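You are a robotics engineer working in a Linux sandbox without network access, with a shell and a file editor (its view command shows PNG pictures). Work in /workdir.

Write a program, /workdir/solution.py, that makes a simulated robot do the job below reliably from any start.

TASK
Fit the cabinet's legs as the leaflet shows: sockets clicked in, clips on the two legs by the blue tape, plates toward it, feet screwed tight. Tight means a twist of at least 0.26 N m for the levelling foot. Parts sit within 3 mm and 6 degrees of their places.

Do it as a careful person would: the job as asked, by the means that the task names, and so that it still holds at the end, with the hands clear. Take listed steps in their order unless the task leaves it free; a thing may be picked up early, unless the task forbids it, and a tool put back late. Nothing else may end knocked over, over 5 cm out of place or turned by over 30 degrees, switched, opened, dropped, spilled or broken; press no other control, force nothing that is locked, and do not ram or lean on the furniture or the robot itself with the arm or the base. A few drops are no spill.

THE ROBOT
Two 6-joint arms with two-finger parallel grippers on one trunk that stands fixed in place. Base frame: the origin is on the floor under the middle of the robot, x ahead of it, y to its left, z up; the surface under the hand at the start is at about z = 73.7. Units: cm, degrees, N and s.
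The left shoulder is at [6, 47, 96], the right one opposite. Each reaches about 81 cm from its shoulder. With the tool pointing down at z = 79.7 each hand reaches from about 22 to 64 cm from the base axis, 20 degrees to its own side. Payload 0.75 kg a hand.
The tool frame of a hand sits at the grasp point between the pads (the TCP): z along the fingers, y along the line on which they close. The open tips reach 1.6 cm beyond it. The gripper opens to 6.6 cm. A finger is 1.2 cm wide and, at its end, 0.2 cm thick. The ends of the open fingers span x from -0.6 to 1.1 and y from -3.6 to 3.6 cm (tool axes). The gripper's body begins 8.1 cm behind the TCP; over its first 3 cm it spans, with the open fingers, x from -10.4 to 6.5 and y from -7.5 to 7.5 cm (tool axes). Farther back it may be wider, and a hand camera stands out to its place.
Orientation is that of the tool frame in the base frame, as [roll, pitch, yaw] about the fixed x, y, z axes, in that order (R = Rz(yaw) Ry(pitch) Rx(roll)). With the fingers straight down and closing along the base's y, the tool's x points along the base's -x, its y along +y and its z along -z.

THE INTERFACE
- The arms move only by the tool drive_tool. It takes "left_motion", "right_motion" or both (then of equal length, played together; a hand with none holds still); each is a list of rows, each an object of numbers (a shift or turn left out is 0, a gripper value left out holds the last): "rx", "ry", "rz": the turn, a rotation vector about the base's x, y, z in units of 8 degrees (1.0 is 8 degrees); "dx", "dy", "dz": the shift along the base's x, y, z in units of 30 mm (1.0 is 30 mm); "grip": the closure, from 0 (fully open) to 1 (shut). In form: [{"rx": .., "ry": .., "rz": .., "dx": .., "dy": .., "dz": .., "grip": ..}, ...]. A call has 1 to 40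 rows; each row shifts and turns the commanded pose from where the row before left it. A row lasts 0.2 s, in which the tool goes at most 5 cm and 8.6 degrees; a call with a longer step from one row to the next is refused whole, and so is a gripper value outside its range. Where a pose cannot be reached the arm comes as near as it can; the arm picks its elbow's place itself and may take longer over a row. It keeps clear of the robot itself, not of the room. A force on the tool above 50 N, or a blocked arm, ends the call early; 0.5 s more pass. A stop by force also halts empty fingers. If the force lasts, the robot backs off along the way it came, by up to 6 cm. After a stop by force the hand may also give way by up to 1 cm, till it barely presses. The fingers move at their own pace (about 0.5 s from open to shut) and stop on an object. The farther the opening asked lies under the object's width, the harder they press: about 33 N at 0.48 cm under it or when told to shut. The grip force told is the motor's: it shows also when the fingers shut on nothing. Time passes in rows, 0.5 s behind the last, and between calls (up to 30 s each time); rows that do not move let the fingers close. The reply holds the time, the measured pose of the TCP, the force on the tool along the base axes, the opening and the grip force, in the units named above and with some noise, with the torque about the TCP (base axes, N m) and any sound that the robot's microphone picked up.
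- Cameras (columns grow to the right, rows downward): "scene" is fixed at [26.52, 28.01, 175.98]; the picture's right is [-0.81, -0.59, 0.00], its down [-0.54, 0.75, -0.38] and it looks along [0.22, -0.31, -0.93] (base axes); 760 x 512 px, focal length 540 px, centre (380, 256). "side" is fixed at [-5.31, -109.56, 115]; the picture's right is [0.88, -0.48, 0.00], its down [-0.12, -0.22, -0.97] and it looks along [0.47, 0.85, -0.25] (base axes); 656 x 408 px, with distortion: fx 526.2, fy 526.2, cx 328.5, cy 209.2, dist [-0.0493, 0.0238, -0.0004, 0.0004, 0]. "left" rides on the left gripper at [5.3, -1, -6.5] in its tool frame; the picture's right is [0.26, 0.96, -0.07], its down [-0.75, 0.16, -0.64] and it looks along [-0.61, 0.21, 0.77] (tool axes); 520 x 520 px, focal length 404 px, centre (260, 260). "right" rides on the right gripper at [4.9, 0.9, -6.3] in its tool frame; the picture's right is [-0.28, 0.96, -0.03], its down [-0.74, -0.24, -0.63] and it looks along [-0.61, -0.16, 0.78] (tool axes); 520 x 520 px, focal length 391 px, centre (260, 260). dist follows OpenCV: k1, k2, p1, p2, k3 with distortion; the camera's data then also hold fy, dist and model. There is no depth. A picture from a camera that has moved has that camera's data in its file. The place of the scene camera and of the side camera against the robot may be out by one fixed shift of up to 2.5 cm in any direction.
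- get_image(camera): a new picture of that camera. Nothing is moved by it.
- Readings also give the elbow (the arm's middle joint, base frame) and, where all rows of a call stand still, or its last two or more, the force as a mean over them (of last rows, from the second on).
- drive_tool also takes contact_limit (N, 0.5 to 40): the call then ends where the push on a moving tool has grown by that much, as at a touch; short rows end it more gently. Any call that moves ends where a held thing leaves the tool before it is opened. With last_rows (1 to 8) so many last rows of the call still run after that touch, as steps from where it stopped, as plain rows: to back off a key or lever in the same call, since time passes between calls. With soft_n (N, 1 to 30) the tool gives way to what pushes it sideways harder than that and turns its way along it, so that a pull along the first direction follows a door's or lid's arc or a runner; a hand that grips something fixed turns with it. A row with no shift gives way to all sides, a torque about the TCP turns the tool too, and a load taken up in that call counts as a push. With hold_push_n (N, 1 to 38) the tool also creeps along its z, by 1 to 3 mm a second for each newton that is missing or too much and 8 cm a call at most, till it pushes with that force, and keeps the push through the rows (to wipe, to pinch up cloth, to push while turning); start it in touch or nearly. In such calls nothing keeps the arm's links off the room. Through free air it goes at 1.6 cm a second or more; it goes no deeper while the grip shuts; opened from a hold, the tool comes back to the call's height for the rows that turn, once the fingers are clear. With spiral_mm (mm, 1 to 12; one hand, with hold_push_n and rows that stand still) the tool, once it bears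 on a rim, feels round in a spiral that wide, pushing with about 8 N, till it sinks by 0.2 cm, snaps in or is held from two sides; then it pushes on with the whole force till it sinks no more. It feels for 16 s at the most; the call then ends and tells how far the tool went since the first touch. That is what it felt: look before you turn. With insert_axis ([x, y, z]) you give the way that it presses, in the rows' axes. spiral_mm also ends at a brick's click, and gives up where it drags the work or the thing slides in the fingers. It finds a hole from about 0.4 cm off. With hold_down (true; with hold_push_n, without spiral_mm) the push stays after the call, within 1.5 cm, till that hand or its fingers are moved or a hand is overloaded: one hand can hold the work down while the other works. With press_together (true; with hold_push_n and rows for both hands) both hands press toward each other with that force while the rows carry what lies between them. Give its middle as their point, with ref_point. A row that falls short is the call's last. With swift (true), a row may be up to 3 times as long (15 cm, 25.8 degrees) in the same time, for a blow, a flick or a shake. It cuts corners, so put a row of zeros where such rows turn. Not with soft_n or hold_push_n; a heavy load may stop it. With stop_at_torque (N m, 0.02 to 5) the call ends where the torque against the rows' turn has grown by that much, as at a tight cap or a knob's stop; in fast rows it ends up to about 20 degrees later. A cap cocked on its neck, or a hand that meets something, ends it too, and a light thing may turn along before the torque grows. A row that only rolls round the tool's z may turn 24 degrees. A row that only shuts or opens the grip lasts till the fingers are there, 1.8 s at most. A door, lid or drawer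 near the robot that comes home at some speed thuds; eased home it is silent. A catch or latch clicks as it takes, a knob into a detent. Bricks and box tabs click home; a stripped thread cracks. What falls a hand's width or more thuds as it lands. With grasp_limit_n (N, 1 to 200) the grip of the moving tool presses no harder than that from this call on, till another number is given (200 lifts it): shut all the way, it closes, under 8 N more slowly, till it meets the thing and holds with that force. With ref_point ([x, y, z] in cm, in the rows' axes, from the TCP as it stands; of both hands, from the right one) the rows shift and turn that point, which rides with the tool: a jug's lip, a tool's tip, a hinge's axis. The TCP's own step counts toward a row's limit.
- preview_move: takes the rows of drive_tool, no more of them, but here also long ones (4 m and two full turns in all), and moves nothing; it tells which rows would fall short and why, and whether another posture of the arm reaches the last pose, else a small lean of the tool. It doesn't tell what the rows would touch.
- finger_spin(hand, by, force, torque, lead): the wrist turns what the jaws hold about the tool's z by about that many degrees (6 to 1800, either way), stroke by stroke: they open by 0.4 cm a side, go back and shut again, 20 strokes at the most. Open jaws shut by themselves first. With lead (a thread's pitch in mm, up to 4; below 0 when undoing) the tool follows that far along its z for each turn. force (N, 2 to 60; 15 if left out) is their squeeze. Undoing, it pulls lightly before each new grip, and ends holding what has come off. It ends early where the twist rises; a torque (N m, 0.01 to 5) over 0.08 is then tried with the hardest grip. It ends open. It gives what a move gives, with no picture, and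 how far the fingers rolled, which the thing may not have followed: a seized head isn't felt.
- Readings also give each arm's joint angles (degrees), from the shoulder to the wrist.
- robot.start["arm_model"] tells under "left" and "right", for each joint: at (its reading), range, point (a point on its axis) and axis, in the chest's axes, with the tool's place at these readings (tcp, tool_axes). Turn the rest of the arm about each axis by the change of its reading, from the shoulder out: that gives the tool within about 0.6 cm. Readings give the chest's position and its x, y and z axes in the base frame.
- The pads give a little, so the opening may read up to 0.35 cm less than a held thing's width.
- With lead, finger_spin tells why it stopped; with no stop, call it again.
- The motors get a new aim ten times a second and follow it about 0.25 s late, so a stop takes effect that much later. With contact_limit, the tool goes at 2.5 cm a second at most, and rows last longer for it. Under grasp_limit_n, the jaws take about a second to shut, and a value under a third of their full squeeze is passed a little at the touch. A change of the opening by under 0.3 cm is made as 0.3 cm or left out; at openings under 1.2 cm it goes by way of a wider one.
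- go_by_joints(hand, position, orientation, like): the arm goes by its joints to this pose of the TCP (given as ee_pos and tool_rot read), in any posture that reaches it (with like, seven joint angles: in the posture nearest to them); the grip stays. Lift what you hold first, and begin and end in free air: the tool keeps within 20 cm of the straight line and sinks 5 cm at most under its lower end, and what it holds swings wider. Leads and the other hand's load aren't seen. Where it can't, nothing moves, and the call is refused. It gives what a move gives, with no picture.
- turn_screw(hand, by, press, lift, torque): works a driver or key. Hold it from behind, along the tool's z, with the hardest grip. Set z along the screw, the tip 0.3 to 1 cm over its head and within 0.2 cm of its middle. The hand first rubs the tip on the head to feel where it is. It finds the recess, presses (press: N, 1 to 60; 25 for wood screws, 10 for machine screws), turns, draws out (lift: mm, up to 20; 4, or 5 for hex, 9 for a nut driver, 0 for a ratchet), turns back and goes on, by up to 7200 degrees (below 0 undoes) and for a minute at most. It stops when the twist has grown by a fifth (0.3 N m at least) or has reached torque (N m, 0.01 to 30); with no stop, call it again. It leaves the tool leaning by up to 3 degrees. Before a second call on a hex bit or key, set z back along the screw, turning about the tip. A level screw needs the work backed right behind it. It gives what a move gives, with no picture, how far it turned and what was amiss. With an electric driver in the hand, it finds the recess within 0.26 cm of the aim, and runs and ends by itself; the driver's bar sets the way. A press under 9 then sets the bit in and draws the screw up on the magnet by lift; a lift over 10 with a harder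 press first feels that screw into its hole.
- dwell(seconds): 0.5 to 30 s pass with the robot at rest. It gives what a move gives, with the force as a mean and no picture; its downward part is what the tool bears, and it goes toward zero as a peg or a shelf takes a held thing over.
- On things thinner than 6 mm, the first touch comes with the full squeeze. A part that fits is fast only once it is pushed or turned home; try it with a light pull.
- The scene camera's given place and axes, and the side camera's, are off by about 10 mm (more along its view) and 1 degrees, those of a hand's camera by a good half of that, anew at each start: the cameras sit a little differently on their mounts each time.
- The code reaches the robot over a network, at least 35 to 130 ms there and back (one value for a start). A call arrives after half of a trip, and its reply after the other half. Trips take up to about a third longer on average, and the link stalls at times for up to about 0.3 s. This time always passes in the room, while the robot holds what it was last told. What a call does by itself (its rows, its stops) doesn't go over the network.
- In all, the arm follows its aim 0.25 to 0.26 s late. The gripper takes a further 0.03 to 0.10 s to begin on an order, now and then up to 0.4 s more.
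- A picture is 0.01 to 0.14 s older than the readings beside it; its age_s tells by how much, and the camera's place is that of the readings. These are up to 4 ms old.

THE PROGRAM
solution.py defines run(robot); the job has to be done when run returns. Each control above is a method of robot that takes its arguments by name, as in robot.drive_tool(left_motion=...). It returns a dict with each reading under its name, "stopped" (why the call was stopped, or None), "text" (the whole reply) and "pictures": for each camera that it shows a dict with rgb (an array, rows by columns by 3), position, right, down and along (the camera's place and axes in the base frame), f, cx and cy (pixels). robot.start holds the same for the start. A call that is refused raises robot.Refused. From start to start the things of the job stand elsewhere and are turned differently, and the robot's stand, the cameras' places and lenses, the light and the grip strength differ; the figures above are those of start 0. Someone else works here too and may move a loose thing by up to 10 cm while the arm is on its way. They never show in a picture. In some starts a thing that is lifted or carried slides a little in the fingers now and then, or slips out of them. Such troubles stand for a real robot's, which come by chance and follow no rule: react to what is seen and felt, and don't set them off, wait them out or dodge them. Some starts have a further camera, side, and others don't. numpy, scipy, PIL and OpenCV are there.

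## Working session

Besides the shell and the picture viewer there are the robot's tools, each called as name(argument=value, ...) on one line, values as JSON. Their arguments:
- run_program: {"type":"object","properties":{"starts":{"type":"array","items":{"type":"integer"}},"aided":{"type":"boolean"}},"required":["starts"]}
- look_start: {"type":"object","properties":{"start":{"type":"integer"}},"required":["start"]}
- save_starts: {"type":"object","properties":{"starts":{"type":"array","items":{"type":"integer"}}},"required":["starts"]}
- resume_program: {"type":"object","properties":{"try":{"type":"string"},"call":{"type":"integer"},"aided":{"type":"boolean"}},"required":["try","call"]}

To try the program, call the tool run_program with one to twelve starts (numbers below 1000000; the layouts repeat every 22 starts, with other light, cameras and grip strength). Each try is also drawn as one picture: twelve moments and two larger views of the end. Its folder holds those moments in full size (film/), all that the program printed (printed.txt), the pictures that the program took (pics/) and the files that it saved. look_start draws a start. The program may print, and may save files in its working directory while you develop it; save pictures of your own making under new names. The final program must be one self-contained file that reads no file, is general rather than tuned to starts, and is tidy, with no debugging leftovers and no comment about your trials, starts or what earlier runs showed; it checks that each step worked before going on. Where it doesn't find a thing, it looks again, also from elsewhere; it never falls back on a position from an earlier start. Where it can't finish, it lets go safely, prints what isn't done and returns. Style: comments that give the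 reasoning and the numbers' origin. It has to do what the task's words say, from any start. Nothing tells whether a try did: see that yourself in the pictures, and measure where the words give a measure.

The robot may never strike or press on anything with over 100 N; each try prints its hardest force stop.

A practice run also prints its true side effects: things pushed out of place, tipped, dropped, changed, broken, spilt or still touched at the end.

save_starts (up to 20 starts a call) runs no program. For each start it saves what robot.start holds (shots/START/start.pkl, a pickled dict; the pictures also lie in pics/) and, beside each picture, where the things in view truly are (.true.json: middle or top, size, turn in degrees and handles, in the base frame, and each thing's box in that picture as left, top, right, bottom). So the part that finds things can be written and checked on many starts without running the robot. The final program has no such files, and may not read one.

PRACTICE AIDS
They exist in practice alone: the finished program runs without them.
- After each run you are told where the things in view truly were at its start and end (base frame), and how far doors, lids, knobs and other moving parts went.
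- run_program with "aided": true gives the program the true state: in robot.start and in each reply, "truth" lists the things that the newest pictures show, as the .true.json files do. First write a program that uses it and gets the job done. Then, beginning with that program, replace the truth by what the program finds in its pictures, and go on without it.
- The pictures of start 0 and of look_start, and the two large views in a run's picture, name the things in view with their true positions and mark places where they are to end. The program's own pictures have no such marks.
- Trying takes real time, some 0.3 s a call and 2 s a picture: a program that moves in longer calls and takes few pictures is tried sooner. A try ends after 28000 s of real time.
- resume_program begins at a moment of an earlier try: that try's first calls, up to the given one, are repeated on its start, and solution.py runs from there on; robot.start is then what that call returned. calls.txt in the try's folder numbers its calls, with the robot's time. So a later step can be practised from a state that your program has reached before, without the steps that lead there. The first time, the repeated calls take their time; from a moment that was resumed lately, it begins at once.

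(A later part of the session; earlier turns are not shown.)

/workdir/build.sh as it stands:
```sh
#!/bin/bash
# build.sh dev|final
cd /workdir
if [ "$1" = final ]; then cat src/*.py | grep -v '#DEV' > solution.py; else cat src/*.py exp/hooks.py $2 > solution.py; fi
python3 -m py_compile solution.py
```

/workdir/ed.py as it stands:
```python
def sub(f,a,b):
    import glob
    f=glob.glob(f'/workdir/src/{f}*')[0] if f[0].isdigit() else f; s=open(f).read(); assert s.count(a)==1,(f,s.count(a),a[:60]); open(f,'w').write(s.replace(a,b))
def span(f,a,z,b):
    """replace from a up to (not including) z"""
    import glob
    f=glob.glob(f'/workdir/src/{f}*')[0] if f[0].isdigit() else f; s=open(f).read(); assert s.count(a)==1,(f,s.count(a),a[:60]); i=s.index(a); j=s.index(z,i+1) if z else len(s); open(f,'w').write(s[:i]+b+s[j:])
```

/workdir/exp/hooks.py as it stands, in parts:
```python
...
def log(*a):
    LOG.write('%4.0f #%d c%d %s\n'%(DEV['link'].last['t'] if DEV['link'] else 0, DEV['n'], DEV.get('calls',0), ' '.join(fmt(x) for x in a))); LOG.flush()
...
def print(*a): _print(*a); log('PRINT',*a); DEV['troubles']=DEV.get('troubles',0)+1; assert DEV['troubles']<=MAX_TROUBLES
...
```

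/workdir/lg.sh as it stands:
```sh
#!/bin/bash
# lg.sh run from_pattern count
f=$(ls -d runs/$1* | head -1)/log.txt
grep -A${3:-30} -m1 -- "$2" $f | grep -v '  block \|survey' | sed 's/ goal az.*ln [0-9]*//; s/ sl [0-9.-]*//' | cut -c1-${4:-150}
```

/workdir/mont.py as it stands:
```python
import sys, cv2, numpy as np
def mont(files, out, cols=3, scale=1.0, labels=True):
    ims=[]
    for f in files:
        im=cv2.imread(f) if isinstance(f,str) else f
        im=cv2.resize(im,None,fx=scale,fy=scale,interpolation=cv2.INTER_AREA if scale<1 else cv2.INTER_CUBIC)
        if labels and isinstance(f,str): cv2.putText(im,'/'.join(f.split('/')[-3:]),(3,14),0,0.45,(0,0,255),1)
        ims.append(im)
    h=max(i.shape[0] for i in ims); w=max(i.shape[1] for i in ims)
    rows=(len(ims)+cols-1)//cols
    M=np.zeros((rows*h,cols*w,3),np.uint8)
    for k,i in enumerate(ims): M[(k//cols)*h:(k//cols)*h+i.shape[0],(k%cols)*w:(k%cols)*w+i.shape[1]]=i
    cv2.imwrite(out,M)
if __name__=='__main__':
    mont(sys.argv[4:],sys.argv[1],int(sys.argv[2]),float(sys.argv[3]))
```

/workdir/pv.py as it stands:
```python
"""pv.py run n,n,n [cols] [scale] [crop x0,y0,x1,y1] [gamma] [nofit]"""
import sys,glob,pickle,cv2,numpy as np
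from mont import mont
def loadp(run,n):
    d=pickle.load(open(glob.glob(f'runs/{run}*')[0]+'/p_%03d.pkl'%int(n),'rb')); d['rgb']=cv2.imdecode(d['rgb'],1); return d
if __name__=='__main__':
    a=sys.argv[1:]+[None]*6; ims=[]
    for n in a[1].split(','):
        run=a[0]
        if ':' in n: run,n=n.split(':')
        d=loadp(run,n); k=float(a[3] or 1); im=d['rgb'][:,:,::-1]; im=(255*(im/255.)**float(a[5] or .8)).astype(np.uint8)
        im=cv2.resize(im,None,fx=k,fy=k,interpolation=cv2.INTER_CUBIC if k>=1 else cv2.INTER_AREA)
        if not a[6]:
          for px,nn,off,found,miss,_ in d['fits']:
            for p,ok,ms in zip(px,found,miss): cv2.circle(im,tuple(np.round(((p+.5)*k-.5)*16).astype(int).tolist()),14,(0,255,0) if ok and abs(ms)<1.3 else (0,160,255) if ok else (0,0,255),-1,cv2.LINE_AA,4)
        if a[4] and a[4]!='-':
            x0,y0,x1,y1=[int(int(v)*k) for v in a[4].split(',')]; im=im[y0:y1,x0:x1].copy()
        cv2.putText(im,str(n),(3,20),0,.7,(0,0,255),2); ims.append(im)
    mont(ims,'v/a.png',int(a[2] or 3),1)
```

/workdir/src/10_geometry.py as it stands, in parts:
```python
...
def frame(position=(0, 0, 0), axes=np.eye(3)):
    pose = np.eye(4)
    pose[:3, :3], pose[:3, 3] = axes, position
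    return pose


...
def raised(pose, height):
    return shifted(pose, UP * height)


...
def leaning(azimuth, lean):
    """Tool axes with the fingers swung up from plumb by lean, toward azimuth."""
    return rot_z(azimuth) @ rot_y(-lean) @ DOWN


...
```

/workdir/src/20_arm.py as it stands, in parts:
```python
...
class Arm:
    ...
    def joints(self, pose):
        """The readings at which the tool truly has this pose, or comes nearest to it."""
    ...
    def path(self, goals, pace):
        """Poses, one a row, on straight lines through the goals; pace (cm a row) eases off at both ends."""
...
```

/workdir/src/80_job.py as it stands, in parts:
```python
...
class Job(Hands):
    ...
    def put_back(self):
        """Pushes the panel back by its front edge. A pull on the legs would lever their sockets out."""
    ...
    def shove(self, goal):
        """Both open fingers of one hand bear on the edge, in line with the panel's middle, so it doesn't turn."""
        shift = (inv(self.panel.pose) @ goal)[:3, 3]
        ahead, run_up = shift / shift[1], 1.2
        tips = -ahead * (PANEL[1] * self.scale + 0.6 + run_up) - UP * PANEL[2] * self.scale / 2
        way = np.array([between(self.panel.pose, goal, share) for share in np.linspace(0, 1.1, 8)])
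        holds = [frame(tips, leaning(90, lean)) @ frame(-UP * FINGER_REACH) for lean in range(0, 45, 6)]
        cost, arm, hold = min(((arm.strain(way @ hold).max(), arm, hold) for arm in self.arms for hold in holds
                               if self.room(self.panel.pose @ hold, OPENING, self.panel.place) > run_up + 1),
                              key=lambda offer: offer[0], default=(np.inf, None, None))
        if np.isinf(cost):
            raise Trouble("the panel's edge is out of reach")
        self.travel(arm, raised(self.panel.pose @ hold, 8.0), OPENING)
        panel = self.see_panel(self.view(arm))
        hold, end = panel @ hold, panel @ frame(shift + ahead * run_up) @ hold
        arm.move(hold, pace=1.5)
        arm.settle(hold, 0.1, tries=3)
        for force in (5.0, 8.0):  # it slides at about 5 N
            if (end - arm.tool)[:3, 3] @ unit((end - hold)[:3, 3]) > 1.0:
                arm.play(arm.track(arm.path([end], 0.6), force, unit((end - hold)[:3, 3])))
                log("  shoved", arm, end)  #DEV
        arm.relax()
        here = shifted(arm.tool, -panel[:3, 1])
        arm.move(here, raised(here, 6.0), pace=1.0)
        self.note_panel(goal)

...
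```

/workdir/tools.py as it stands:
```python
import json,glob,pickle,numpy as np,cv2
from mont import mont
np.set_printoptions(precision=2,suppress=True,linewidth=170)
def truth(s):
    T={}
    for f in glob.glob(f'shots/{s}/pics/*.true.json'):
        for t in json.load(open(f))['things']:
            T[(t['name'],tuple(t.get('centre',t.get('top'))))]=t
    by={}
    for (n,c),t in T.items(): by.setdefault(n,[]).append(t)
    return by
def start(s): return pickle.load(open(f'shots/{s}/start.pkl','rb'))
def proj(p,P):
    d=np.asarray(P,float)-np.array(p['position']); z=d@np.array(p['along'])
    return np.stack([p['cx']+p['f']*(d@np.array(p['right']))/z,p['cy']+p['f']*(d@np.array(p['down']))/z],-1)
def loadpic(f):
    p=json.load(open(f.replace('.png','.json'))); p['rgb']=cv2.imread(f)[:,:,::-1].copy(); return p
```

View /workdir/runs/019_start23/film.png

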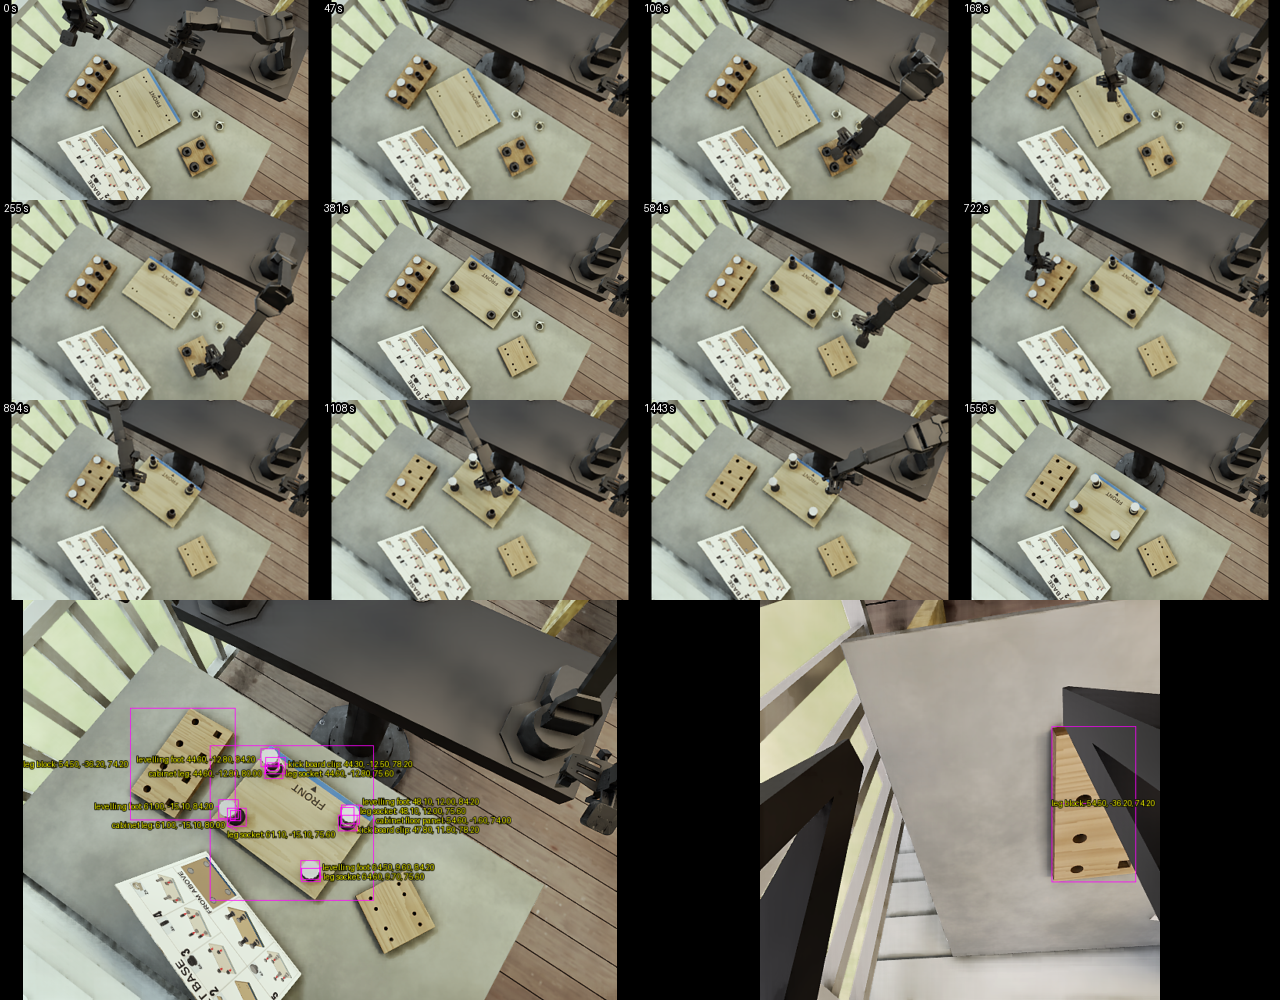

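```bash
cd /workdir && cat > tr.py <<'E'
import sys,glob,pickle
# tr.py RUN name from : true yaw/centre of things by picture
r=glob.glob('runs/'+sys.argv[1]+'*')[0]; name=sys.argv[2]; a=int(sys.argv[3]); b=int(sys.argv[4]) if len(sys.argv)>4 else 999
for f in sorted(glob.glob(r+'/p_*.pkl')):
    n=int(f[-7:-4])
    if not a<=n<=b: continue
    d=pickle.load(open(f,'rb')); T=d['truth'] or []
    p=[t['yaw'] for t in T if 'panel' in t['name']]
    print(n,d['cam'],'panel',p,[([round(c,1) for c in t['centre']],t['yaw'],t['tilt']) for t in T if name in t['name']])
E
python3 tr.py 019_start23 clip 66; echo; python3 tr.py 019_start22 clip 64
```

```text
66 right panel [-99.0] [([33.7, 14.4, 78.2], -98.0, 0), ([37.0, -0.8, 75.7], -114.0, 0)]
67 right panel [-99.0] [([33.7, 14.4, 78.2], -98.0, 0), ([27.9, -2.3, 94.3], -99.0, 1)]
68 right panel [-99.0] [([33.7, 14.4, 78.2], -98.0, 0), ([29.9, -10.2, 78.2], -98.0, 0)]
69 right panel [-99.0] [([33.7, 14.4, 78.2], -98.0, 0), ([29.9, -10.2, 78.2], -98.0, 0)]
70 right panel [-99.0] [([33.7, 14.4, 78.2], -98.0, 0), ([29.9, -10.2, 78.2], -98.0, 0)]
71 right panel [-100.0] [([33.8, 14.5, 78.2], -99.0, 0), ([29.7, -10.1, 78.2], -99.0, 0)]
72 right panel [-100.0] [([33.8, 14.5, 78.2], -99.0, 0), ([29.7, -10.1, 78.2], -99.0, 0)]
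73 right panel [-100.0] [([33.8, 14.5, 78.2], -99.0, 0), ([29.7, -10.1, 78.2], -99.0, 0)]
74 right panel [-100.0] [([33.9, 14.5, 78.2], -99.0, 0), ([29.8, -10.1, 78.2], -101.0, 0)]
75 right panel [-100.0] [([33.9, 14.5, 78.2], -99.0, 0), ([29.8, -10.1, 78.2], -101.0, 0)]
76 right panel [-100.0] [([33.9, 14.5, 78.2], -99.0, 0), ([29.8, -10.1, 78.2], -101.0, 0)]
77 left panel [-100.0] [([33.9, 14.5, 78.2], -99.0, 0), ([29.8, -10.1, 78.2], -101.0, 0)]
78 left panel [-100.0] [([33.9, 14.5, 78.2], -99.0, 0), ([29.8, -10.1, 78.2], -101.0, 0)]
79 left panel [-99.0] [([33.5, 14.6, 78.2], -98.0, 0), ([29.8, -10.1, 78.2], -100.0, 0)]
80 right panel [-99.0] [([33.5, 14.6, 78.2], -98.0, 0), ([29.8, -10.1, 78.2], -100.0, 0)]
81 right panel [-99.0] [([33.5, 14.6, 78.2], -98.0, 0), ([29.8, -10.1, 78.2], -100.0, 0)]
82 left panel [-99.0] [([33.5, 14.6, 78.2], -98.0, 0), ([29.8, -10.1, 78.2], -100.0, 0)]
83 left panel [-99.0] [([33.5, 14.6, 78.2], -98.0, 0), ([29.8, -10.1, 78.2], -100.0, 0)]
84 left panel [-99.0] [([33.7, 14.7, 78.2], -97.0, 0), ([29.8, -10.1, 78.2], -101.0, 0)]
85 scene panel [-99.0] [([33.7, 14.7, 78.2], -97.0, 0), ([29.8, -10.1, 78.2], -101.0, 0)]
86 left panel [-99.0] [([33.7, 14.7, 78.2], -97.0, 0), ([29.8, -10.1, 78.2], -101.0, 0)]
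87 scene panel [-98.0] [([47.8, 11.8, 78.2], -78.0, 0), ([44.3, -12.5, 78.2], -121.0, 0)]

64 right panel [-93.0] [([32.8, 14.8, 78.7], -92.0, 0), ([29.7, -2.4, 95.0], -93.0, 1)]
65 right panel [-93.0] [([32.8, 14.8, 78.7], -92.0, 0), ([31.5, -10.1, 78.7], -92.0, 0)]
66 right panel [-93.0] [([32.8, 14.8, 78.7], -92.0, 0), ([31.5, -10.1, 78.7], -92.0, 0)]
67 right panel [-93.0] [([32.8, 14.8, 78.7], -92.0, 0), ([31.5, -10.1, 78.7], -92.0, 0)]
68 right panel [-93.0] [([32.8, 14.8, 78.7], -92.0, 0), ([31.2, -10.1, 78.7], -93.0, 0)]
69 right panel [-93.0] [([32.8, 14.8, 78.7], -92.0, 0), ([31.2, -10.1, 78.7], -93.0, 0)]
70 right panel [-93.0] [([32.8, 14.8, 78.7], -92.0, 0), ([31.2, -10.1, 78.7], -93.0, 0)]
71 right panel [-94.0] [([33.0, 14.8, 78.7], -93.0, 0), ([31.1, -10.1, 78.7], -95.0, 0)]
72 right panel [-94.0] [([33.0, 14.8, 78.7], -93.0, 0), ([31.1, -10.1, 78.7], -95.0, 0)]
73 right panel [-94.0] [([33.0, 14.8, 78.7], -93.0, 0), ([31.1, -10.1, 78.7], -95.0, 0)]
74 left panel [-94.0] [([33.0, 14.8, 78.7], -93.0, 0), ([31.1, -10.1, 78.7], -95.0, 0)]
75 left panel [-94.0] [([33.0, 14.8, 78.7], -93.0, 0), ([31.1, -10.1, 78.7], -95.0, 0)]
76 left panel [-94.0] [([33.0, 14.8, 78.7], -93.0, 0), ([31.1, -10.1, 78.7], -95.0, 0)]
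77 right panel [-94.0] [([33.0, 14.8, 78.7], -93.0, 0), ([31.1, -10.1, 78.7], -95.0, 0)]
78 right panel [-94.0] [([33.0, 14.8, 78.7], -93.0, 0), ([31.1, -10.1, 78.7], -95.0, 0)]
79 left panel [-94.0] [([33.0, 14.8, 78.7], -93.0, 0), ([31.1, -10.1, 78.7], -95.0, 0)]
80 left panel [-94.0] [([33.0, 14.8, 78.7], -93.0, 0), ([31.1, -10.1, 78.7], -95.0, 0)]
81 left panel [-94.0] [([32.9, 15.0, 78.7], -92.0, 0), ([31.1, -10.1, 78.7], -95.0, 0)]
82 scene panel [-94.0] [([32.9, 15.0, 78.7], -92.0, 0), ([31.1, -10.1, 78.7], -95.0, 0)]
83 left panel [-94.0] [([32.9, 15.0, 78.7], -92.0, 0), ([31.1, -10.1, 78.7], -95.0, 0)]
84 scene panel [-92.0] [([47.5, 16.5, 78.7], -88.0, 0), ([46.6, -8.3, 78.7], -96.0, 0)]
```

```bash
cd /workdir && ./lg.sh 019_start25 "== back left foot 0" 14 190; echo; ./lg.sh 019_start27 "== front left foot 0" 10 190; echo; ./lg.sh 019_start36 "== back left foot 0" 48 190
```

```text
1028 #71 c671 == back left foot 0
1035 #72 c673   look 12.50 [-0.12 -0.05 0.10] foot[63.16 -30.49 76.96] y84 t0.4 (err[0.66 0.01 0.07] y0 T0)
1042 #72 c681   round r[63.05 -30.48 79.24] az 20 ln 8 Fz 4 Tz 0.11 gap 6.55 off[0.06 0.07 0.19]
1046 #72 c684 PRINT back left foot: there is no place to stand the foot
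1046 #72 c684 == back left foot 1
1054 #73 c689 PRINT back left foot: there is no place to stand the foot
1054 #73 c689 == back left foot 2
1059 #74 c693 PRINT back left foot: there is no place to stand the foot
1059 #74 c693 == back left foot 3

1292 #76 c712 == front left foot 0
1299 #77 c715   look 12.50 [-0.11 -0.13 0.16] foot[38.85 -30.91 75.31] y111 t0.2 (err[0.25 -0.31 0.01] y-0 T0)
1305 #77 c721   round r[38.82 -30.87 77.36] az 30 ln 0 Fz -2 Tz -0.01 gap 6.58 off[-0.03 0.04 0.01]
1310 #77 c724 PRINT front left foot: there is no place to stand the foot
1310 #77 c724 == front left foot 1
1317 #78 c729 PRINT front left foot: there is no place to stand the foot
1317 #78 c729 == front left foot 2

1054 #74 c678 == back left foot 0
1062 #75 c680   look 12.50 [-0.15 -0.03 0.12] foot[65.34 -33.61 76.08] y77 t0.4 (err[0.04 -0.11 0.09] y0 T0)
1065 #75 c682   round r[65.06 -33.67 78.24] az 10 ln 12 Fz 2 Tz 0.05 gap 6.59 off[-0.02 -0.02 0.03]
1074 #76 c687   load sup 0.88/138 [0.04 0.01 -0.05 -0.01 0.07 -0.09] foot[43.14 -1.10 86.08] y119 t0.3 (err[-0.06 -0.20 -0.02] y-0 T1)
1074 #76 c687   panel sup 1.00/31 sup 1.00/17 sup 1.00/64 [0.04 -0.05 0.01 -0.02 0.05 0.18] panel[43.31 7.81 75.61] y-106 t0.1 (err[-0.09 -0.19 0.03] y1 T0)
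1080 #76 c691   down r[42.77 2.85 79.50] az 51 ln 12 Fz 7 Tz 0.08 gap 4.43 off[0.02 0.15 0.02]
1092 #77 c697   look 12.50 [-0.09 0.14 0.05] foot[42.85 3.23 77.39] y118 t0.5 (err[-0.05 -0.07 0.09] y0 T0)
1096 #77 c701   round l[42.74 3.39 79.48] az -50 ln 8 Fz -3 Tz 0.06 gap 6.57 off[0.00 0.03 -0.02]
1103 #78 c706   load sup 0.92/143 [-0.10 -0.01 0.02 -0.01 0.20 -0.09] foot[51.93 13.38 90.10] y133 t0.1 (err[-0.07 -0.12 0.10] y0 T0)
1103 #78 c706   panel sup 1.00/52 sup 1.00/56 [-0.13 0.02 -0.03 -0.02 -0.18 -0.23] panel[43.37 7.93 75.56] y-107 t0.2 (err[-0.03 -0.08 -0.01] y0 T0)
1103 #78 c706   leg top sup 0.99/85 [-0.03 -0.03 0.01]
1109 #78 c711   touch l[55.28 17.94 89.15] az -35 ln 8 Fz 0 Tz 0.03 gap 4.49 off[-0.09 -0.08 -0.13]
1110 #78 c712   circle 0.00 l[55.20 18.00 88.80] az -35 ln 7 Fz 6 Tz -0.01 gap 4.49 off[-0.17 -0.02 -0.48]
1114 #78 c713   stroke 85.09 [55.41 17.97 1.13] l[55.45 18.05 88.74] az -120 ln 7 Fz 4 Tz 0.17 gap 4.49 False
1125 #78 c721   stroke 2.70 [55.43 17.97 1.14] l[55.49 17.99 88.13] az 123 ln 0 Fz 2 Tz 0.17 gap 4.49 False
1133 #78 c727   stroke 47.58 [55.62 18.00 1.09] l[55.64 17.95 88.30] az 78 ln 0 Fz 1 Tz 0.14 gap 4.49 False
1142 #78 c735   stroke -1.81 [55.51 17.99 0.97] l[53.89 18.16 88.97] az 142 ln 6 Fz -5 Tz -0.17 gap 4.16 False
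1150 #78 c743   stroke 2.98 [55.48 17.99 1.06] l[55.69 17.84 88.96] az 123 ln 1 Fz 0 Tz 0.14 gap 4.49 False
1161 #78 c751   stroke 62.93 [55.51 17.70 1.06] l[55.48 17.66 88.26] az 63 ln 3 Fz 5 Tz 0.19 gap 4.49 False
1171 #78 c759 PRINT back left foot: the fingers missed the foot
1171 #78 c759 == back left foot 1
1181 #80 c768   panel sup 1.00/44 sup 1.00/24 sup 0.98/45 [-0.02 -0.02 -0.02 -0.09 -0.04 0.01] panel[43.44 7.88 75.58] y-107 t0.1 (err[0.04 -0.12 0.00] y0 T0)
1181 #80 c768   seat sup 0.87/183 [0.06 -0.02 1.01 0.43 -0.47 98.62] foot[55.57 17.80 86.44] y-8 t0.5 (err[-0.03 -0.10 -0.06] y-0 T0)
1191 #80 c779   round l[53.79 19.34 93.00] az 124 ln 2 Fz 2 Tz 0.14 gap 6.57 off[-1.61 1.45 4.41]
1191 #80 c779 PRINT back left foot: the fingers don't get round the foot
1191 #80 c779 == back left foot 2
1200 #82 c788   panel sup 1.00/74 sup 1.00/27 sup 0.95/37 [-0.04 -0.06 -0.03 -0.07 -0.04 -0.02] panel[43.41 7.90 75.56] y-107 t0.1 (err[0.01 -0.10 -0.01] y0 T0)
1200 #82 c788   seat sup 0.88/173 [0.06 -0.04 0.80 -0.35 0.08 98.72] foot[55.53 17.83 86.22] y-8 t0.4 (err[-0.08 -0.07 -0.28] y-0 T0)
1211 #82 c799   round l[53.37 18.89 88.36] az 137 ln 1 Fz 0 Tz 0.10 gap 6.57 off[-2.00 0.98 -0.02]
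1211 #82 c799 PRINT back left foot: the fingers don't get round the foot
1211 #82 c799 == back left foot 3
1220 #84 c808   panel sup 0.98/51 sup 1.00/15 sup 1.00/47 [-0.02 -0.04 -0.02 -0.13 -0.09 0.06] panel[43.42 7.88 75.58] y-107 t0.2 (err[0.02 -0.12 0.00] y0 T0)
1220 #84 c808   seat sup 0.90/182 [0.07 -0.01 1.00 0.56 -0.27 98.66] foot[55.56 17.81 86.42] y-8 t0.4 (err[-0.04 -0.09 -0.08] y-0 T0)
1231 #84 c819   round l[55.15 18.53 88.52] az 126 ln 7 Fz 3 Tz 0.14 gap 6.57 off[-0.23 0.66 -0.06]
1231 #84 c819 PRINT back left foot: the fingers don't get round the foot
1231 #84 c819 == back left foot 4
1240 #86 c828   panel sup 1.00/89 sup 1.00/37 sup 1.00/55 [0.01 -0.05 0.01 -0.18 -0.16 0.09] panel[43.41 7.86 75.61] y-107 t0.2 (err[0.01 -0.14 0.04] y0 T0)
```

```bash
cd /workdir && grep -B7 -m1 "PRINT.*panel isn't" runs/019_start36/log.txt | cut -c1-200; echo; grep -B7 -m1 "PRINT.*panel isn't" runs/019_start23/log.txt | cut -c1-200; echo; ./lg.sh 019_start42 "== front left leg 0" 62 170; cat mkresume.py
```

```text
 171 #29 c109   circle 0.00 r[39.14 -1.77 78.63] az 69 ln 19 sl 9.2 Fz 14 Tz -0.08 gap 3.89 off[-0.15 -0.19 -0.67] goal az 70 ln 20
 172 #29 c110   press 18 r[39.11 -1.77 78.53] az 70 ln 20 sl 9.5 Fz 20 Tz -0.15 gap 3.89 off[-0.18 -0.20 0.39] goal az 70 ln 20 
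 173 #29 c111   press 23 r[39.11 -1.77 78.52] az 70 ln 20 sl 9.5 Fz 25 Tz 0.00 gap 3.89 off[-0.19 -0.20 0.38] goal az 70 ln 20 
 174 #29 c112   press 28 r[39.10 -1.77 78.50] az 70 ln 20 sl 9.5 Fz 27 Tz -0.06 gap 3.89 off[-0.19 -0.20 0.36] goal az 70 ln 20 
 175 #29 c113   press 33 r[38.97 -1.96 77.96] az 70 ln 19 sl 9.5 Fz 29 Tz 0.11 gap 3.89 off[-0.32 -0.39 -0.18] goal az 70 ln 20 heard: snap
 179 #30 c117   panel sup 0.99/130 sup 1.00/13 sup 0.24/164 [0.46 -0.25 0.02 -0.01 0.07 -0.10] panel[49.00 10.50 75.61] y-95 t0.1 (err[0.00 -0.20 0.04] y1 T0)
 179 #30 c117   panel sup 0.99/130 sup 1.00/13 sup 0.31/162 [0.46 -0.25 0.02 -0.02 0.07 -0.09] panel[49.00 10.50 75.62] y-95 t0.1 (err[0.00 -0.20 0.04] y1 T0)
 179 #30 c117 PRINT front right socket: the panel isn't where it was

 361 #43 c252   touch r[46.86 -12.66 83.28] az 35 ln 12 sl 9.7 Fz 1 Tz -0.05 gap 2.81 off[-0.19 -0.07 0.01] goal az 35 ln 13
 362 #43 c253   circle 0.00 r[46.84 -12.78 83.06] az 35 ln 12 sl 9.7 Fz 8 Tz -0.01 gap 2.81 off[-0.21 -0.19 -0.21] goal az 35 ln 13
 367 #43 c255   circle 0.08 r[46.57 -12.95 81.66] az 35 ln 11 sl 9.8 Fz 2 Tz -0.07 gap 2.81 off[-0.48 -0.36 -1.61] goal az 35 ln 13
 368 #43 c256   press 4 r[46.49 -13.02 81.53] az 35 ln 12 sl 10.3 Fz 8 Tz 0.02 gap 2.81 off[-0.56 -0.43 -0.07] goal az 35 ln 13 
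 369 #43 c257   press 9 r[46.49 -13.03 81.52] az 35 ln 12 sl 10.4 Fz 12 Tz 0.11 gap 2.81 off[-0.56 -0.44 -0.08] goal az 35 ln 13 
 373 #44 c261   panel sup 0.83/23 sup 0.47/19 [-0.35 -0.36 -0.00 -0.00 0.00 -0.94] panel[40.27 1.35 74.78] y-99 t0.0 (err[-0.53 0.45 -0.06] y-0 T0)
 373 #44 c261   panel sup 1.00/22 sup 0.00/11 [0.32 -0.37 0.00 -0.00 0.00 -0.94] panel[40.17 0.69 74.78] y-99 t0.0 (err[-0.63 -0.21 -0.06] y-0 T0)
 373 #44 c261 PRINT back right leg: the panel isn't where it was

 454 #52 c324 == front left leg 0
 460 #53 c327   look 12.50 [0.02 0.05 0.01] leg[60.70 -33.84 75.71] y79 t0.3 (err[-0.20 0.27 0.02] y2 T0)
 466 #53 c331   round r[60.68 -33.77 79.82] az 10 ln 0 Fz 3 Tz -0.03 gap 5.10 off[-0.02 0.06 -0.02]
 474 #54 c336   load sup 0.91/87 [0.04 0.06 0.00 -0.19 0.05 -1.77] leg[36.21 -3.79 80.11] y137 t0.2 (err[-0.29 0.22 0.03] y-1 T0)
 474 #54 c336   panel sup 1.00/24 [0.00 -0.04 0.00 -0.00 0.00 0.08] panel[41.08 -1.75 75.30] y-101 t0.0 (err[-0.32 0.25 -0.05] y-0 T0)
 480 #54 c340   down r[31.45 -2.21 81.12] az 72 ln 1 Fz 6 Tz 0.06 gap 2.90 off[0.09 0.11 0.01]
 491 #55 c346   look 12.50 [0.10 -0.11 -0.01] leg[31.53 -2.23 77.00] y136 t0.1 (err[-0.27 0.16 0.02] y-3 T0)
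 496 #55 c350   round l[31.56 -2.28 81.11] az -70 ln 0 Fz -4 Tz 0.00 gap 5.10 off[0.03 -0.04 -0.03]
 503 #56 c355   load sup 0.99/82 [0.06 0.01 0.10 -0.04 -0.42 -30.77] leg[30.49 6.01 85.88] y138 t0.8 (err[-0.34 0.14 -0.00] y-34 T1)
 503 #56 c355   panel sup 1.00/26 sup 1.00/115 sup 0.00/4 [0.07 0.00 -0.01 -0.05 0.05 -0.07] panel[41.07 -1.83 75.29] y-101 t0.1 (err[-0.33 0.17 -0.06] y-0 T0)
 508 #56 c358   touch l[35.12 12.39 83.79] az -7 ln 0 Fz 2 Tz 0.03 gap 2.90 off[-0.08 -0.04 0.05]
 509 #56 c359   circle 0.00 l[35.09 12.42 83.73] az -7 ln 0 Fz 11 Tz -0.09 gap 2.88 off[-0.11 -0.01 -0.01]
 514 #56 c361   circle 0.08 l[35.12 12.47 83.72] az -7 ln 0 Fz 11 Tz -0.04 gap 2.88 off[-0.08 0.04 -0.01]
 518 #56 c363   circle 0.16 l[35.17 12.57 83.69] az -7 ln 0 Fz 14 Tz 0.02 gap 2.88 off[-0.03 0.14 -0.04]
 523 #56 c365   circle 0.24 l[35.20 12.68 83.69] az -7 ln 0 Fz 14 Tz 0.02 gap 2.88 off[-0.01 0.25 -0.05]
 528 #56 c367   circle 0.32 l[35.16 12.60 83.69] az -7 ln 0 Fz 12 Tz 0.02 gap 2.88 off[-0.05 0.17 -0.04]
 533 #57 c371   load sup 0.99/82 [0.00 0.00 -0.00 0.00 0.09 -13.85] leg[34.20 4.70 85.67] y155 t0.5 (err[-0.29 0.17 -0.02] y43 T1)
 533 #57 c371   panel sup 0.00/11 sup 1.00/121 [-0.04 0.05 -0.00 0.01 -0.01 0.08] panel[41.12 -1.80 75.30] y-101 t0.0 (err[-0.28 0.20 -0.06] y-0 T0)
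 539 #57 c375   touch l[35.19 12.54 83.72] az -83 ln 0 Fz 6 Tz -0.01 gap 2.88 off[0.01 0.12 -0.00]
 540 #57 c376   circle 0.00 l[35.18 12.54 83.71] az -83 ln 0 Fz 12 Tz -0.07 gap 2.88 off[-0.00 0.12 -0.01]
 545 #57 c378   circle 0.08 l[35.13 12.56 83.71] az -83 ln 0 Fz 12 Tz -0.07 gap 2.88 off[-0.04 0.14 -0.02]
 550 #57 c380   circle 0.16 l[35.06 12.57 83.70] az -83 ln 0 Fz 10 Tz 0.00 gap 2.88 off[-0.11 0.16 -0.02]
 554 #57 c382   circle 0.24 l[35.11 12.55 83.69] az -83 ln 0 Fz 12 Tz -0.04 gap 2.88 off[-0.07 0.13 -0.03]
 559 #57 c384   circle 0.32 l[35.13 12.49 83.68] az -83 ln 0 Fz 13 Tz 0.06 gap 2.88 off[-0.05 0.08 -0.04]
 564 #58 c388   load sup 0.91/82 [0.00 0.00 0.00 -0.18 0.21 -46.15] leg[40.49 13.33 85.36] y32 t0.6 (err[-0.30 0.20 -0.02] y-4 T1)
 564 #58 c388   panel sup 1.00/52 sup 1.00/69 sup 1.00/37 sup 0.00/11 [-0.02 0.02 -0.02 -0.21 0.06 0.03] panel[41.14 -1.78 75.28] y-101 t0.2 (err[-0.26 0.22 -0.08] y-0 T0
 569 #58 c391   touch l[35.20 12.48 83.68] az -37 ln 0 Fz -0 Tz -0.02 gap 2.88 off[-0.04 0.04 -0.07]
 570 #58 c392   circle 0.00 l[35.18 12.45 83.55] az -37 ln 1 Fz 9 Tz -0.09 gap 2.88 off[-0.05 0.01 -0.20]
 575 #58 c394   circle 0.08 l[35.21 12.41 83.51] az -37 ln 1 Fz 11 Tz -0.10 gap 2.88 off[-0.02 -0.03 -0.24]
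 579 #58 c396   circle 0.16 l[35.21 12.40 83.50] az -37 ln 1 Fz 11 Tz 0.04 gap 2.88 off[-0.03 -0.04 -0.25]
 584 #58 c398   circle 0.24 l[35.20 12.41 83.50] az -37 ln 1 Fz 12 Tz -0.04 gap 2.88 off[-0.03 -0.03 -0.25]
 589 #58 c400   circle 0.32 l[35.20 12.40 83.51] az -37 ln 1 Fz 11 Tz -0.01 gap 2.88 off[-0.03 -0.03 -0.24]
 592 #58 c402 PRINT front left leg: the leg doesn't go in
 592 #58 c402 == front left leg 1
 605 #60 c409   load sup 0.87/82 [-0.01 -0.00 0.01 0.12 -0.13 -45.24] leg[32.91 -1.46 82.92] y19 t0.1 (err[-0.29 0.24 -0.06] y41 T0)
 605 #60 c409   panel sup 0.00/4 sup 0.00/1 [0.00 0.00 0.00 0.00 0.00 0.00] panel[41.10 -1.77 75.30] y-101 t0.0 (err[-0.30 0.23 -0.05] y-0 T0)
 613 #60 c415   down l[39.28 3.32 81.14] az -51 ln 1 Fz 9 Tz -0.08 gap 2.88 off[0.04 -0.09 -0.02]
 618 #61 c420   look 12.50 [-0.01 0.01 -0.00] leg[39.27 3.37 77.02] y22 t0.0 (err[-0.23 0.17 0.03] y44 T0)
 625 #61 c425   round l[39.27 3.43 81.18] az -30 ln 0 Fz -1 Tz 0.06 gap 5.09 off[-0.00 0.06 0.03]
 631 #62 c430   load sup 0.98/82 [-0.02 0.01 0.10 0.01 -0.18 -42.07] leg[30.24 9.88 82.77] y-53 t0.3 (err[-0.27 0.20 -0.02] y2 T0)
 631 #62 c430   panel sup 1.00/44 sup 0.93/131 sup 1.00/37 [0.02 0.05 -0.02 0.06 0.10 0.09] panel[41.15 -1.80 75.29] y-101 t0.1 (err[-0.25 0.20 -0.07] y-0 T0)
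 637 #62 c435   touch l[35.24 12.52 83.83] az -21 ln 0 Fz 0 Tz -0.01 gap 2.88 off[0.02 0.08 0.04]
 638 #62 c436   circle 0.00 l[35.18 12.56 83.61] az -21 ln 0 Fz 9 Tz -0.03 gap 2.88 off[-0.04 0.12 -0.18]
 643 #62 c438   circle 0.08 l[35.17 12.58 82.94] az -21 ln 1 Fz 5 Tz 0.01 gap 2.88 off[-0.05 0.14 -0.85]
 644 #62 c439   down 3.00 l[35.19 12.52 82.43] az -21 ln 0 Fz 1 Tz -0.11 gap 2.88 off[-0.03 0.08 -1.36]
 646 #62 c440   press 4 l[35.14 12.57 82.14] az -21 ln 0 Fz 3 Tz 0.05 gap 2.88 off[-0.07 0.13 0.07] 
 646 #62 c441   press 9 l[35.14 12.57 82.05] az -22 ln 0 Fz 12 Tz 0.06 gap 2.88 off[-0.08 0.13 -0.02] 
 650 #63 c445   panel sup 1.00/67 sup 1.00/30 sup 1.00/47 [-0.11 -0.05 -0.01 -0.14 0.04 0.13] panel[41.12 -1.69 75.29] y-101 t0.1 (err[-0.28 0.21 -0.07] y0 T0)
 650 #63 c445   seat sup 0.97/96 [-0.01 0.03 -0.04 0.36 -0.62 89.84] leg[35.19 12.57 77.85] y-11 t0.5 (err[-0.23 0.18 -0.04] y2 T0)
 650 #63 c445 == front left clip 0
 653 #64 c447   look 12.50 [-0.03 -0.06 -0.12] clip[45.74 29.40 73.46] y-117 t0.3 (err[-0.31 0.18 -0.15] y-7 T0)
 659 #64 c452   round l[45.72 29.38 75.61] az -40 ln 0 Fz -2 Tz 0.03 gap 5.98 off[-0.02 -0.03 0.06]
 666 #65 c457   load sup 0.66/178 [0.00 0.02 0.05 -0.10 -0.01 2.42] clip[31.89 5.42 93.86] y-99 t0.1 (err[-0.30 0.19 -0.06] y-3 T0)
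 666 #65 c457   panel sup 1.00/57 sup 1.00/18 [0.02 -0.05 0.00 -0.04 0.05 -0.10] panel[41.07 -1.70 75.30] y-101 t0.1 (err[-0.33 0.20 -0.05] y-0 T0)
 666 #65 c457   leg top sup 1.00/79 [-0.03 0.02 -0.00]
 673 #65 c462   touch l[35.14 12.54 87.17] az -27 ln 0 Fz 0 Tz 0.01 gap 3.74 off[0.01 0.01 0.01]
 674 #65 c463   circle 0.00 l[34.92 12.93 86.31] az -27 ln 1 Fz 3 Tz -0.06 gap 3.74 off[-0.22 0.40 -0.85]
 675 #65 c464   down 3.00 l[35.19 12.52 85.74] az -27 ln 1 Fz 1 Tz 0.02 gap 3.74 off[0.05 -0.01 -1.41]
 676 #65 c465   down 3.00 l[35.22 12.45 85.43] az -27 ln 1 Fz 4 Tz 0.07 gap 3.74 off[0.09 -0.08 -1.72]
 678 #65 c466   down 3.00 l[35.18 12.53 85.13] az -27 ln 0 Fz 2 Tz 0.02 gap 3.74 off[0.05 0.00 -2.02]
"""mkresume.py RUN CALL [main.py]: builds solution.py to go on from that call. Uses s_CALL.pkl if there, else log + last picture."""
import sys,glob,pickle,base64,re,os,subprocess,numpy as np
run,call=sys.argv[1],int(sys.argv[2]); D=glob.glob(f'runs/{run}*')[0]; start=int(re.search(r'start(\d+)',D)[1])
if os.path.exists(f'{D}/s_{call}.pkl'): st=pickle.load(open(f'{D}/s_{call}.pkl','rb'))
else:
    L=open(D+'/log.txt').read().split('\n'); L=[l for l in L if (m:=re.match(r' *\d+ #(\d+) c(\d+)',l)) and int(m[2])<=call]
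    n=int(re.match(r' *\d+ #(\d+)',L[-1])[1]); d=pickle.load(open(D+'/p_%03d.pkl'%n,'rb'))
    S=sorted(glob.glob(D+'/s_*.pkl'))
    if S: st=pickle.load(open(S[-1],'rb'))
    else:
        s=pickle.load(open(f'shots/{start}/start.pkl','rb'))
        for p in s['pictures'].values(): p['rgb']=p['rgb'].shape
        v=np.array([float(x) for x in re.search(r'calibrated \[(.*?)\]','\n'.join(L))[1].split()]); e=re.search(r'survey (\S+) (\S+)','\n'.join(L))
        st=dict(start=s,values=v,edge=(float(e[1]),float(e[2])))
    st.update(things=d['things'],scale=d['scale'],done=None)
    if 'scene_pose' not in st:
        st['scene_pose']=[p['pose'] for k in range(n,0,-1) for p in [pickle.load(open(D+'/p_%03d.pkl'%k,'rb'))] if p['cam']=='scene'][0]
open('/tmp/res.py','w').write(f'STATE=pickle.loads(__import__("base64").b64decode({base64.b64encode(pickle.dumps(st))!r}))\n'+(open(sys.argv[3]).read() if len(sys.argv)>3 else ''))
subprocess.run(['./build.sh','dev','/tmp/res.py'])
```

```bash
cd /workdir && grep -A30 "== back left foot 0" runs/019_start36/log.txt | grep 'stroke\|round\|circle' | cut -c1-200; grep calibrated runs/019_start36/log.txt; sed -n '714,728p' runs/019_start36/calls.txt | cut -c1-260; python3 -c "
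from tools import start
s=start(14); print(s['arm_model']['left']['range'])"; grep -h 'stroke' runs/019_start2[237]/log.txt runs/019_start42/log.txt | awk '{for(i=1;i<=NF;i++) if($i=="sl") printf "%s:%s ",$5,$(i+1)}' | fold -w 220 | head -20
```

```text
1065 #75 c682   round r[65.06 -33.67 78.24] az 10 ln 12 sl 2.7 Fz 2 Tz 0.05 gap 6.59 off[-0.02 -0.02 0.03] goal az 10 ln 12
1096 #77 c701   round l[42.74 3.39 79.48] az -50 ln 8 sl 4.9 Fz -3 Tz 0.06 gap 6.57 off[0.00 0.03 -0.02] goal az -50 ln 8
1110 #78 c712   circle 0.00 l[55.20 18.00 88.80] az -35 ln 7 sl 3.2 Fz 6 Tz -0.01 gap 4.49 off[-0.17 -0.02 -0.48] goal az -35 ln 8
1114 #78 c713   stroke 85.09 [55.41 17.97 1.13] l[55.45 18.05 88.74] az -120 ln 7 sl 0.7 Fz 4 Tz 0.17 gap 4.49 False
1125 #78 c721   stroke 2.70 [55.43 17.97 1.14] l[55.49 17.99 88.13] az 123 ln 0 sl 0.6 Fz 2 Tz 0.17 gap 4.49 False
1133 #78 c727   stroke 47.58 [55.62 18.00 1.09] l[55.64 17.95 88.30] az 78 ln 0 sl 0.4 Fz 1 Tz 0.14 gap 4.49 False
1142 #78 c735   stroke -1.81 [55.51 17.99 0.97] l[53.89 18.16 88.97] az 142 ln 6 sl 0.2 Fz -5 Tz -0.17 gap 4.16 False
1150 #78 c743   stroke 2.98 [55.48 17.99 1.06] l[55.69 17.84 88.96] az 123 ln 1 sl 0.5 Fz 0 Tz 0.14 gap 4.49 False
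1161 #78 c751   stroke 62.93 [55.51 17.70 1.06] l[55.48 17.66 88.26] az 63 ln 3 sl 0.3 Fz 5 Tz 0.19 gap 4.49 False
1191 #80 c779   round l[53.79 19.34 93.00] az 124 ln 2 sl 1.5 Fz 2 Tz 0.14 gap 6.57 off[-1.61 1.45 4.41] goal az -30 ln 8
1191 #80 c779 PRINT back left foot: the fingers don't get round the foot
  82 #21 c46 calibrated [-0.50 0.43 -0.00 2.56 0.19 -1.34 0.87 -0.20 -0.90 0.37 0.25 0.17 0.06 0.10 0.05 -0.17 -0.38 0.32 0.07 0.69 -0.23 -0.31 -0.05 -1.08 0.32 -0.08 0.31 0.63 0.08 -0.12 -0.07 -0.09 -0.06 0.05 -0.57 0.04 49.46 10.77 75.59 -95.64 0.97] 0.36
714 1114.6 s drive_tool
715 1115.8 s drive_tool
716 1120.2 s drive_tool
717 1121.0 s drive_tool
718 1121.8 s drive_tool
719 1122.8 s drive_tool
720 1124.0 s drive_tool
721 1124.8 s drive_tool
722 1125.8 s drive_tool
723 1127.0 s drive_tool
724 1128.4 s drive_tool
725 1129.2 s drive_tool
726 1130.9 s drive_tool
727 1132.9 s drive_tool
728 1133.9 s drive_tool
[[-175.0, 175.0], [-104.0, 70.0], [0.0, 0.0], [2.0, 178.0], [-175.0, 175.0], [-105.0, 126.0], [-175.0, 175.0]]
152.59:0.8 317.46:2.0 317.93:2.1 311.90:2.1 197.26:2.1 160.48:13.2 317.70:13.0 318.06:13.1 316.73:13.1 191.02:13.0 152.69:3.8 317.60:3.2 317.68:3.1 317.30:3.3 200.14:3.0 167.87:16.2 317.54:15.8 317.78:15.7 318.03:15.9 18
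3.52:15.8 152.52:5.7 317.73:5.5 317.74:5.5 316.21:5.5 311.34:5.7 223.62:5.7 159.97:14.8 317.50:14.3 317.96:14.6 317.88:14.6 317.97:14.7 206.71:14.7 145.22:1.1 317.29:2.3 317.48:2.0 317.58:1.7 316.28:1.6 228.94:1.2 167.61
:15.4 317.74:15.3 317.32:15.4 317.17:15.4 317.40:15.4 202.79:15.5 85.23:0.6 145.16:0.6 145.00:0.9 145.29:0.6 145.28:0.6 145.14:0.8 313.34:0.7 317.68:0.8 291.29:0.9 159.89:8.0 317.57:7.9 317.56:8.0 317.72:8.1 317.88:8.0 2
96.55:8.1 92.70:0.7 317.76:1.3 317.59:1.0 317.58:0.8 317.58:1.0 317.79:1.0 51.30:0.9 160.23:6.8 317.70:6.7 317.47:6.8 317.96:6.8 265.31:6.8 153.00:16.3 317.61:15.9 317.84:15.9 318.02:16.0 270.40:16.2 62.73:0.7 130.60:0.0
 130.33:0.1 130.15:0.2 130.32:0.4 129.89:0.2 129.86:0.3 129.85:0.6 129.92:0.4 124.18:0.7 125.36:0.9 2.80:0.7 32.42:2.0 167.66:13.0 317.68:12.8 317.94:12.9 317.61:12.9 256.40:12.9 
```

```bash
cd /workdir && python3 pv.py 019_start42 54,56,57,58,62,64,65,68,69 3 0.8
```

```text
(no output)
```

View /workdir/v/a.png

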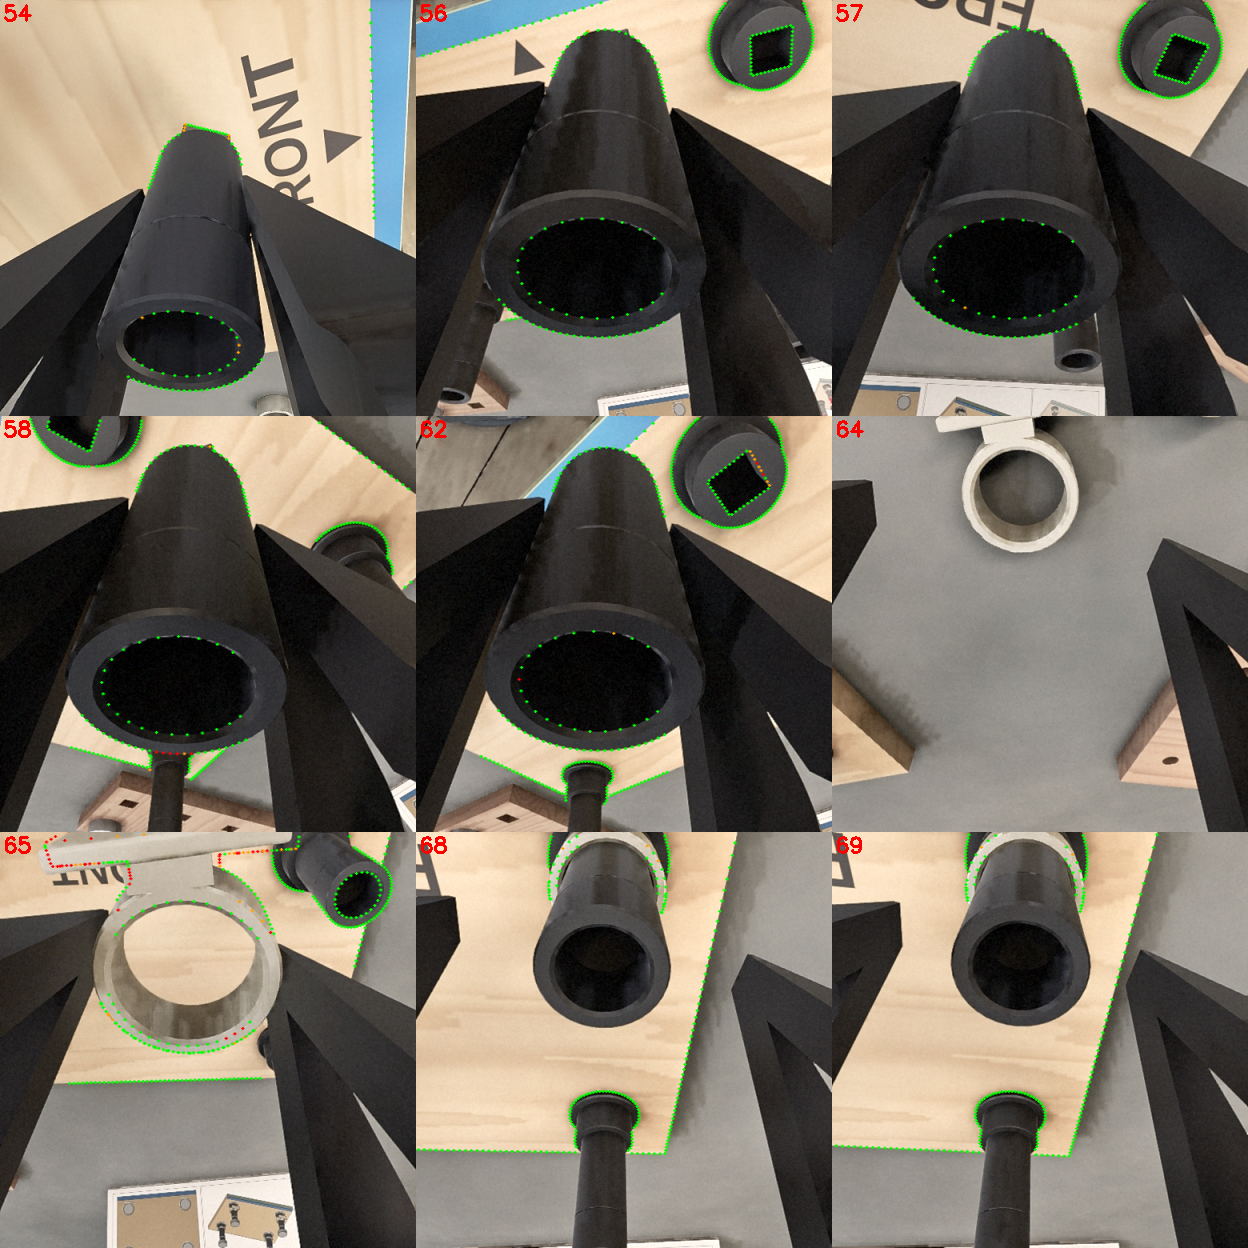

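```bash
cd /workdir && python3 - <<'E'
from ed import *
sub('80','arm.path([end], 0.6)','arm.path([end], 0.2)')
E
cat > exp/r3.py <<'E'
def _w(self):
    arm=self.arms[0]
    for lean in (0,12,24,36):
        for x in (28,26,24,22,20,18):
            c=arm.command
            goal=frame([x,0,self.table+2.6],leaning(0,lean))
            rows=arm.rows([arm.joints(p) for p in arm.path([raised(goal,18),goal],4.3)]); arm.command=c
            r=self.link.robot.preview_move(left_motion=rows[:40])
            log('preview',lean,x,len(rows),r['text'][:230].replace('\n',' '))
    self.put_back()
Job.work=_w
E
python3 mkresume.py 019_start23 887 exp/r3.py
```

```text
(no output)
```

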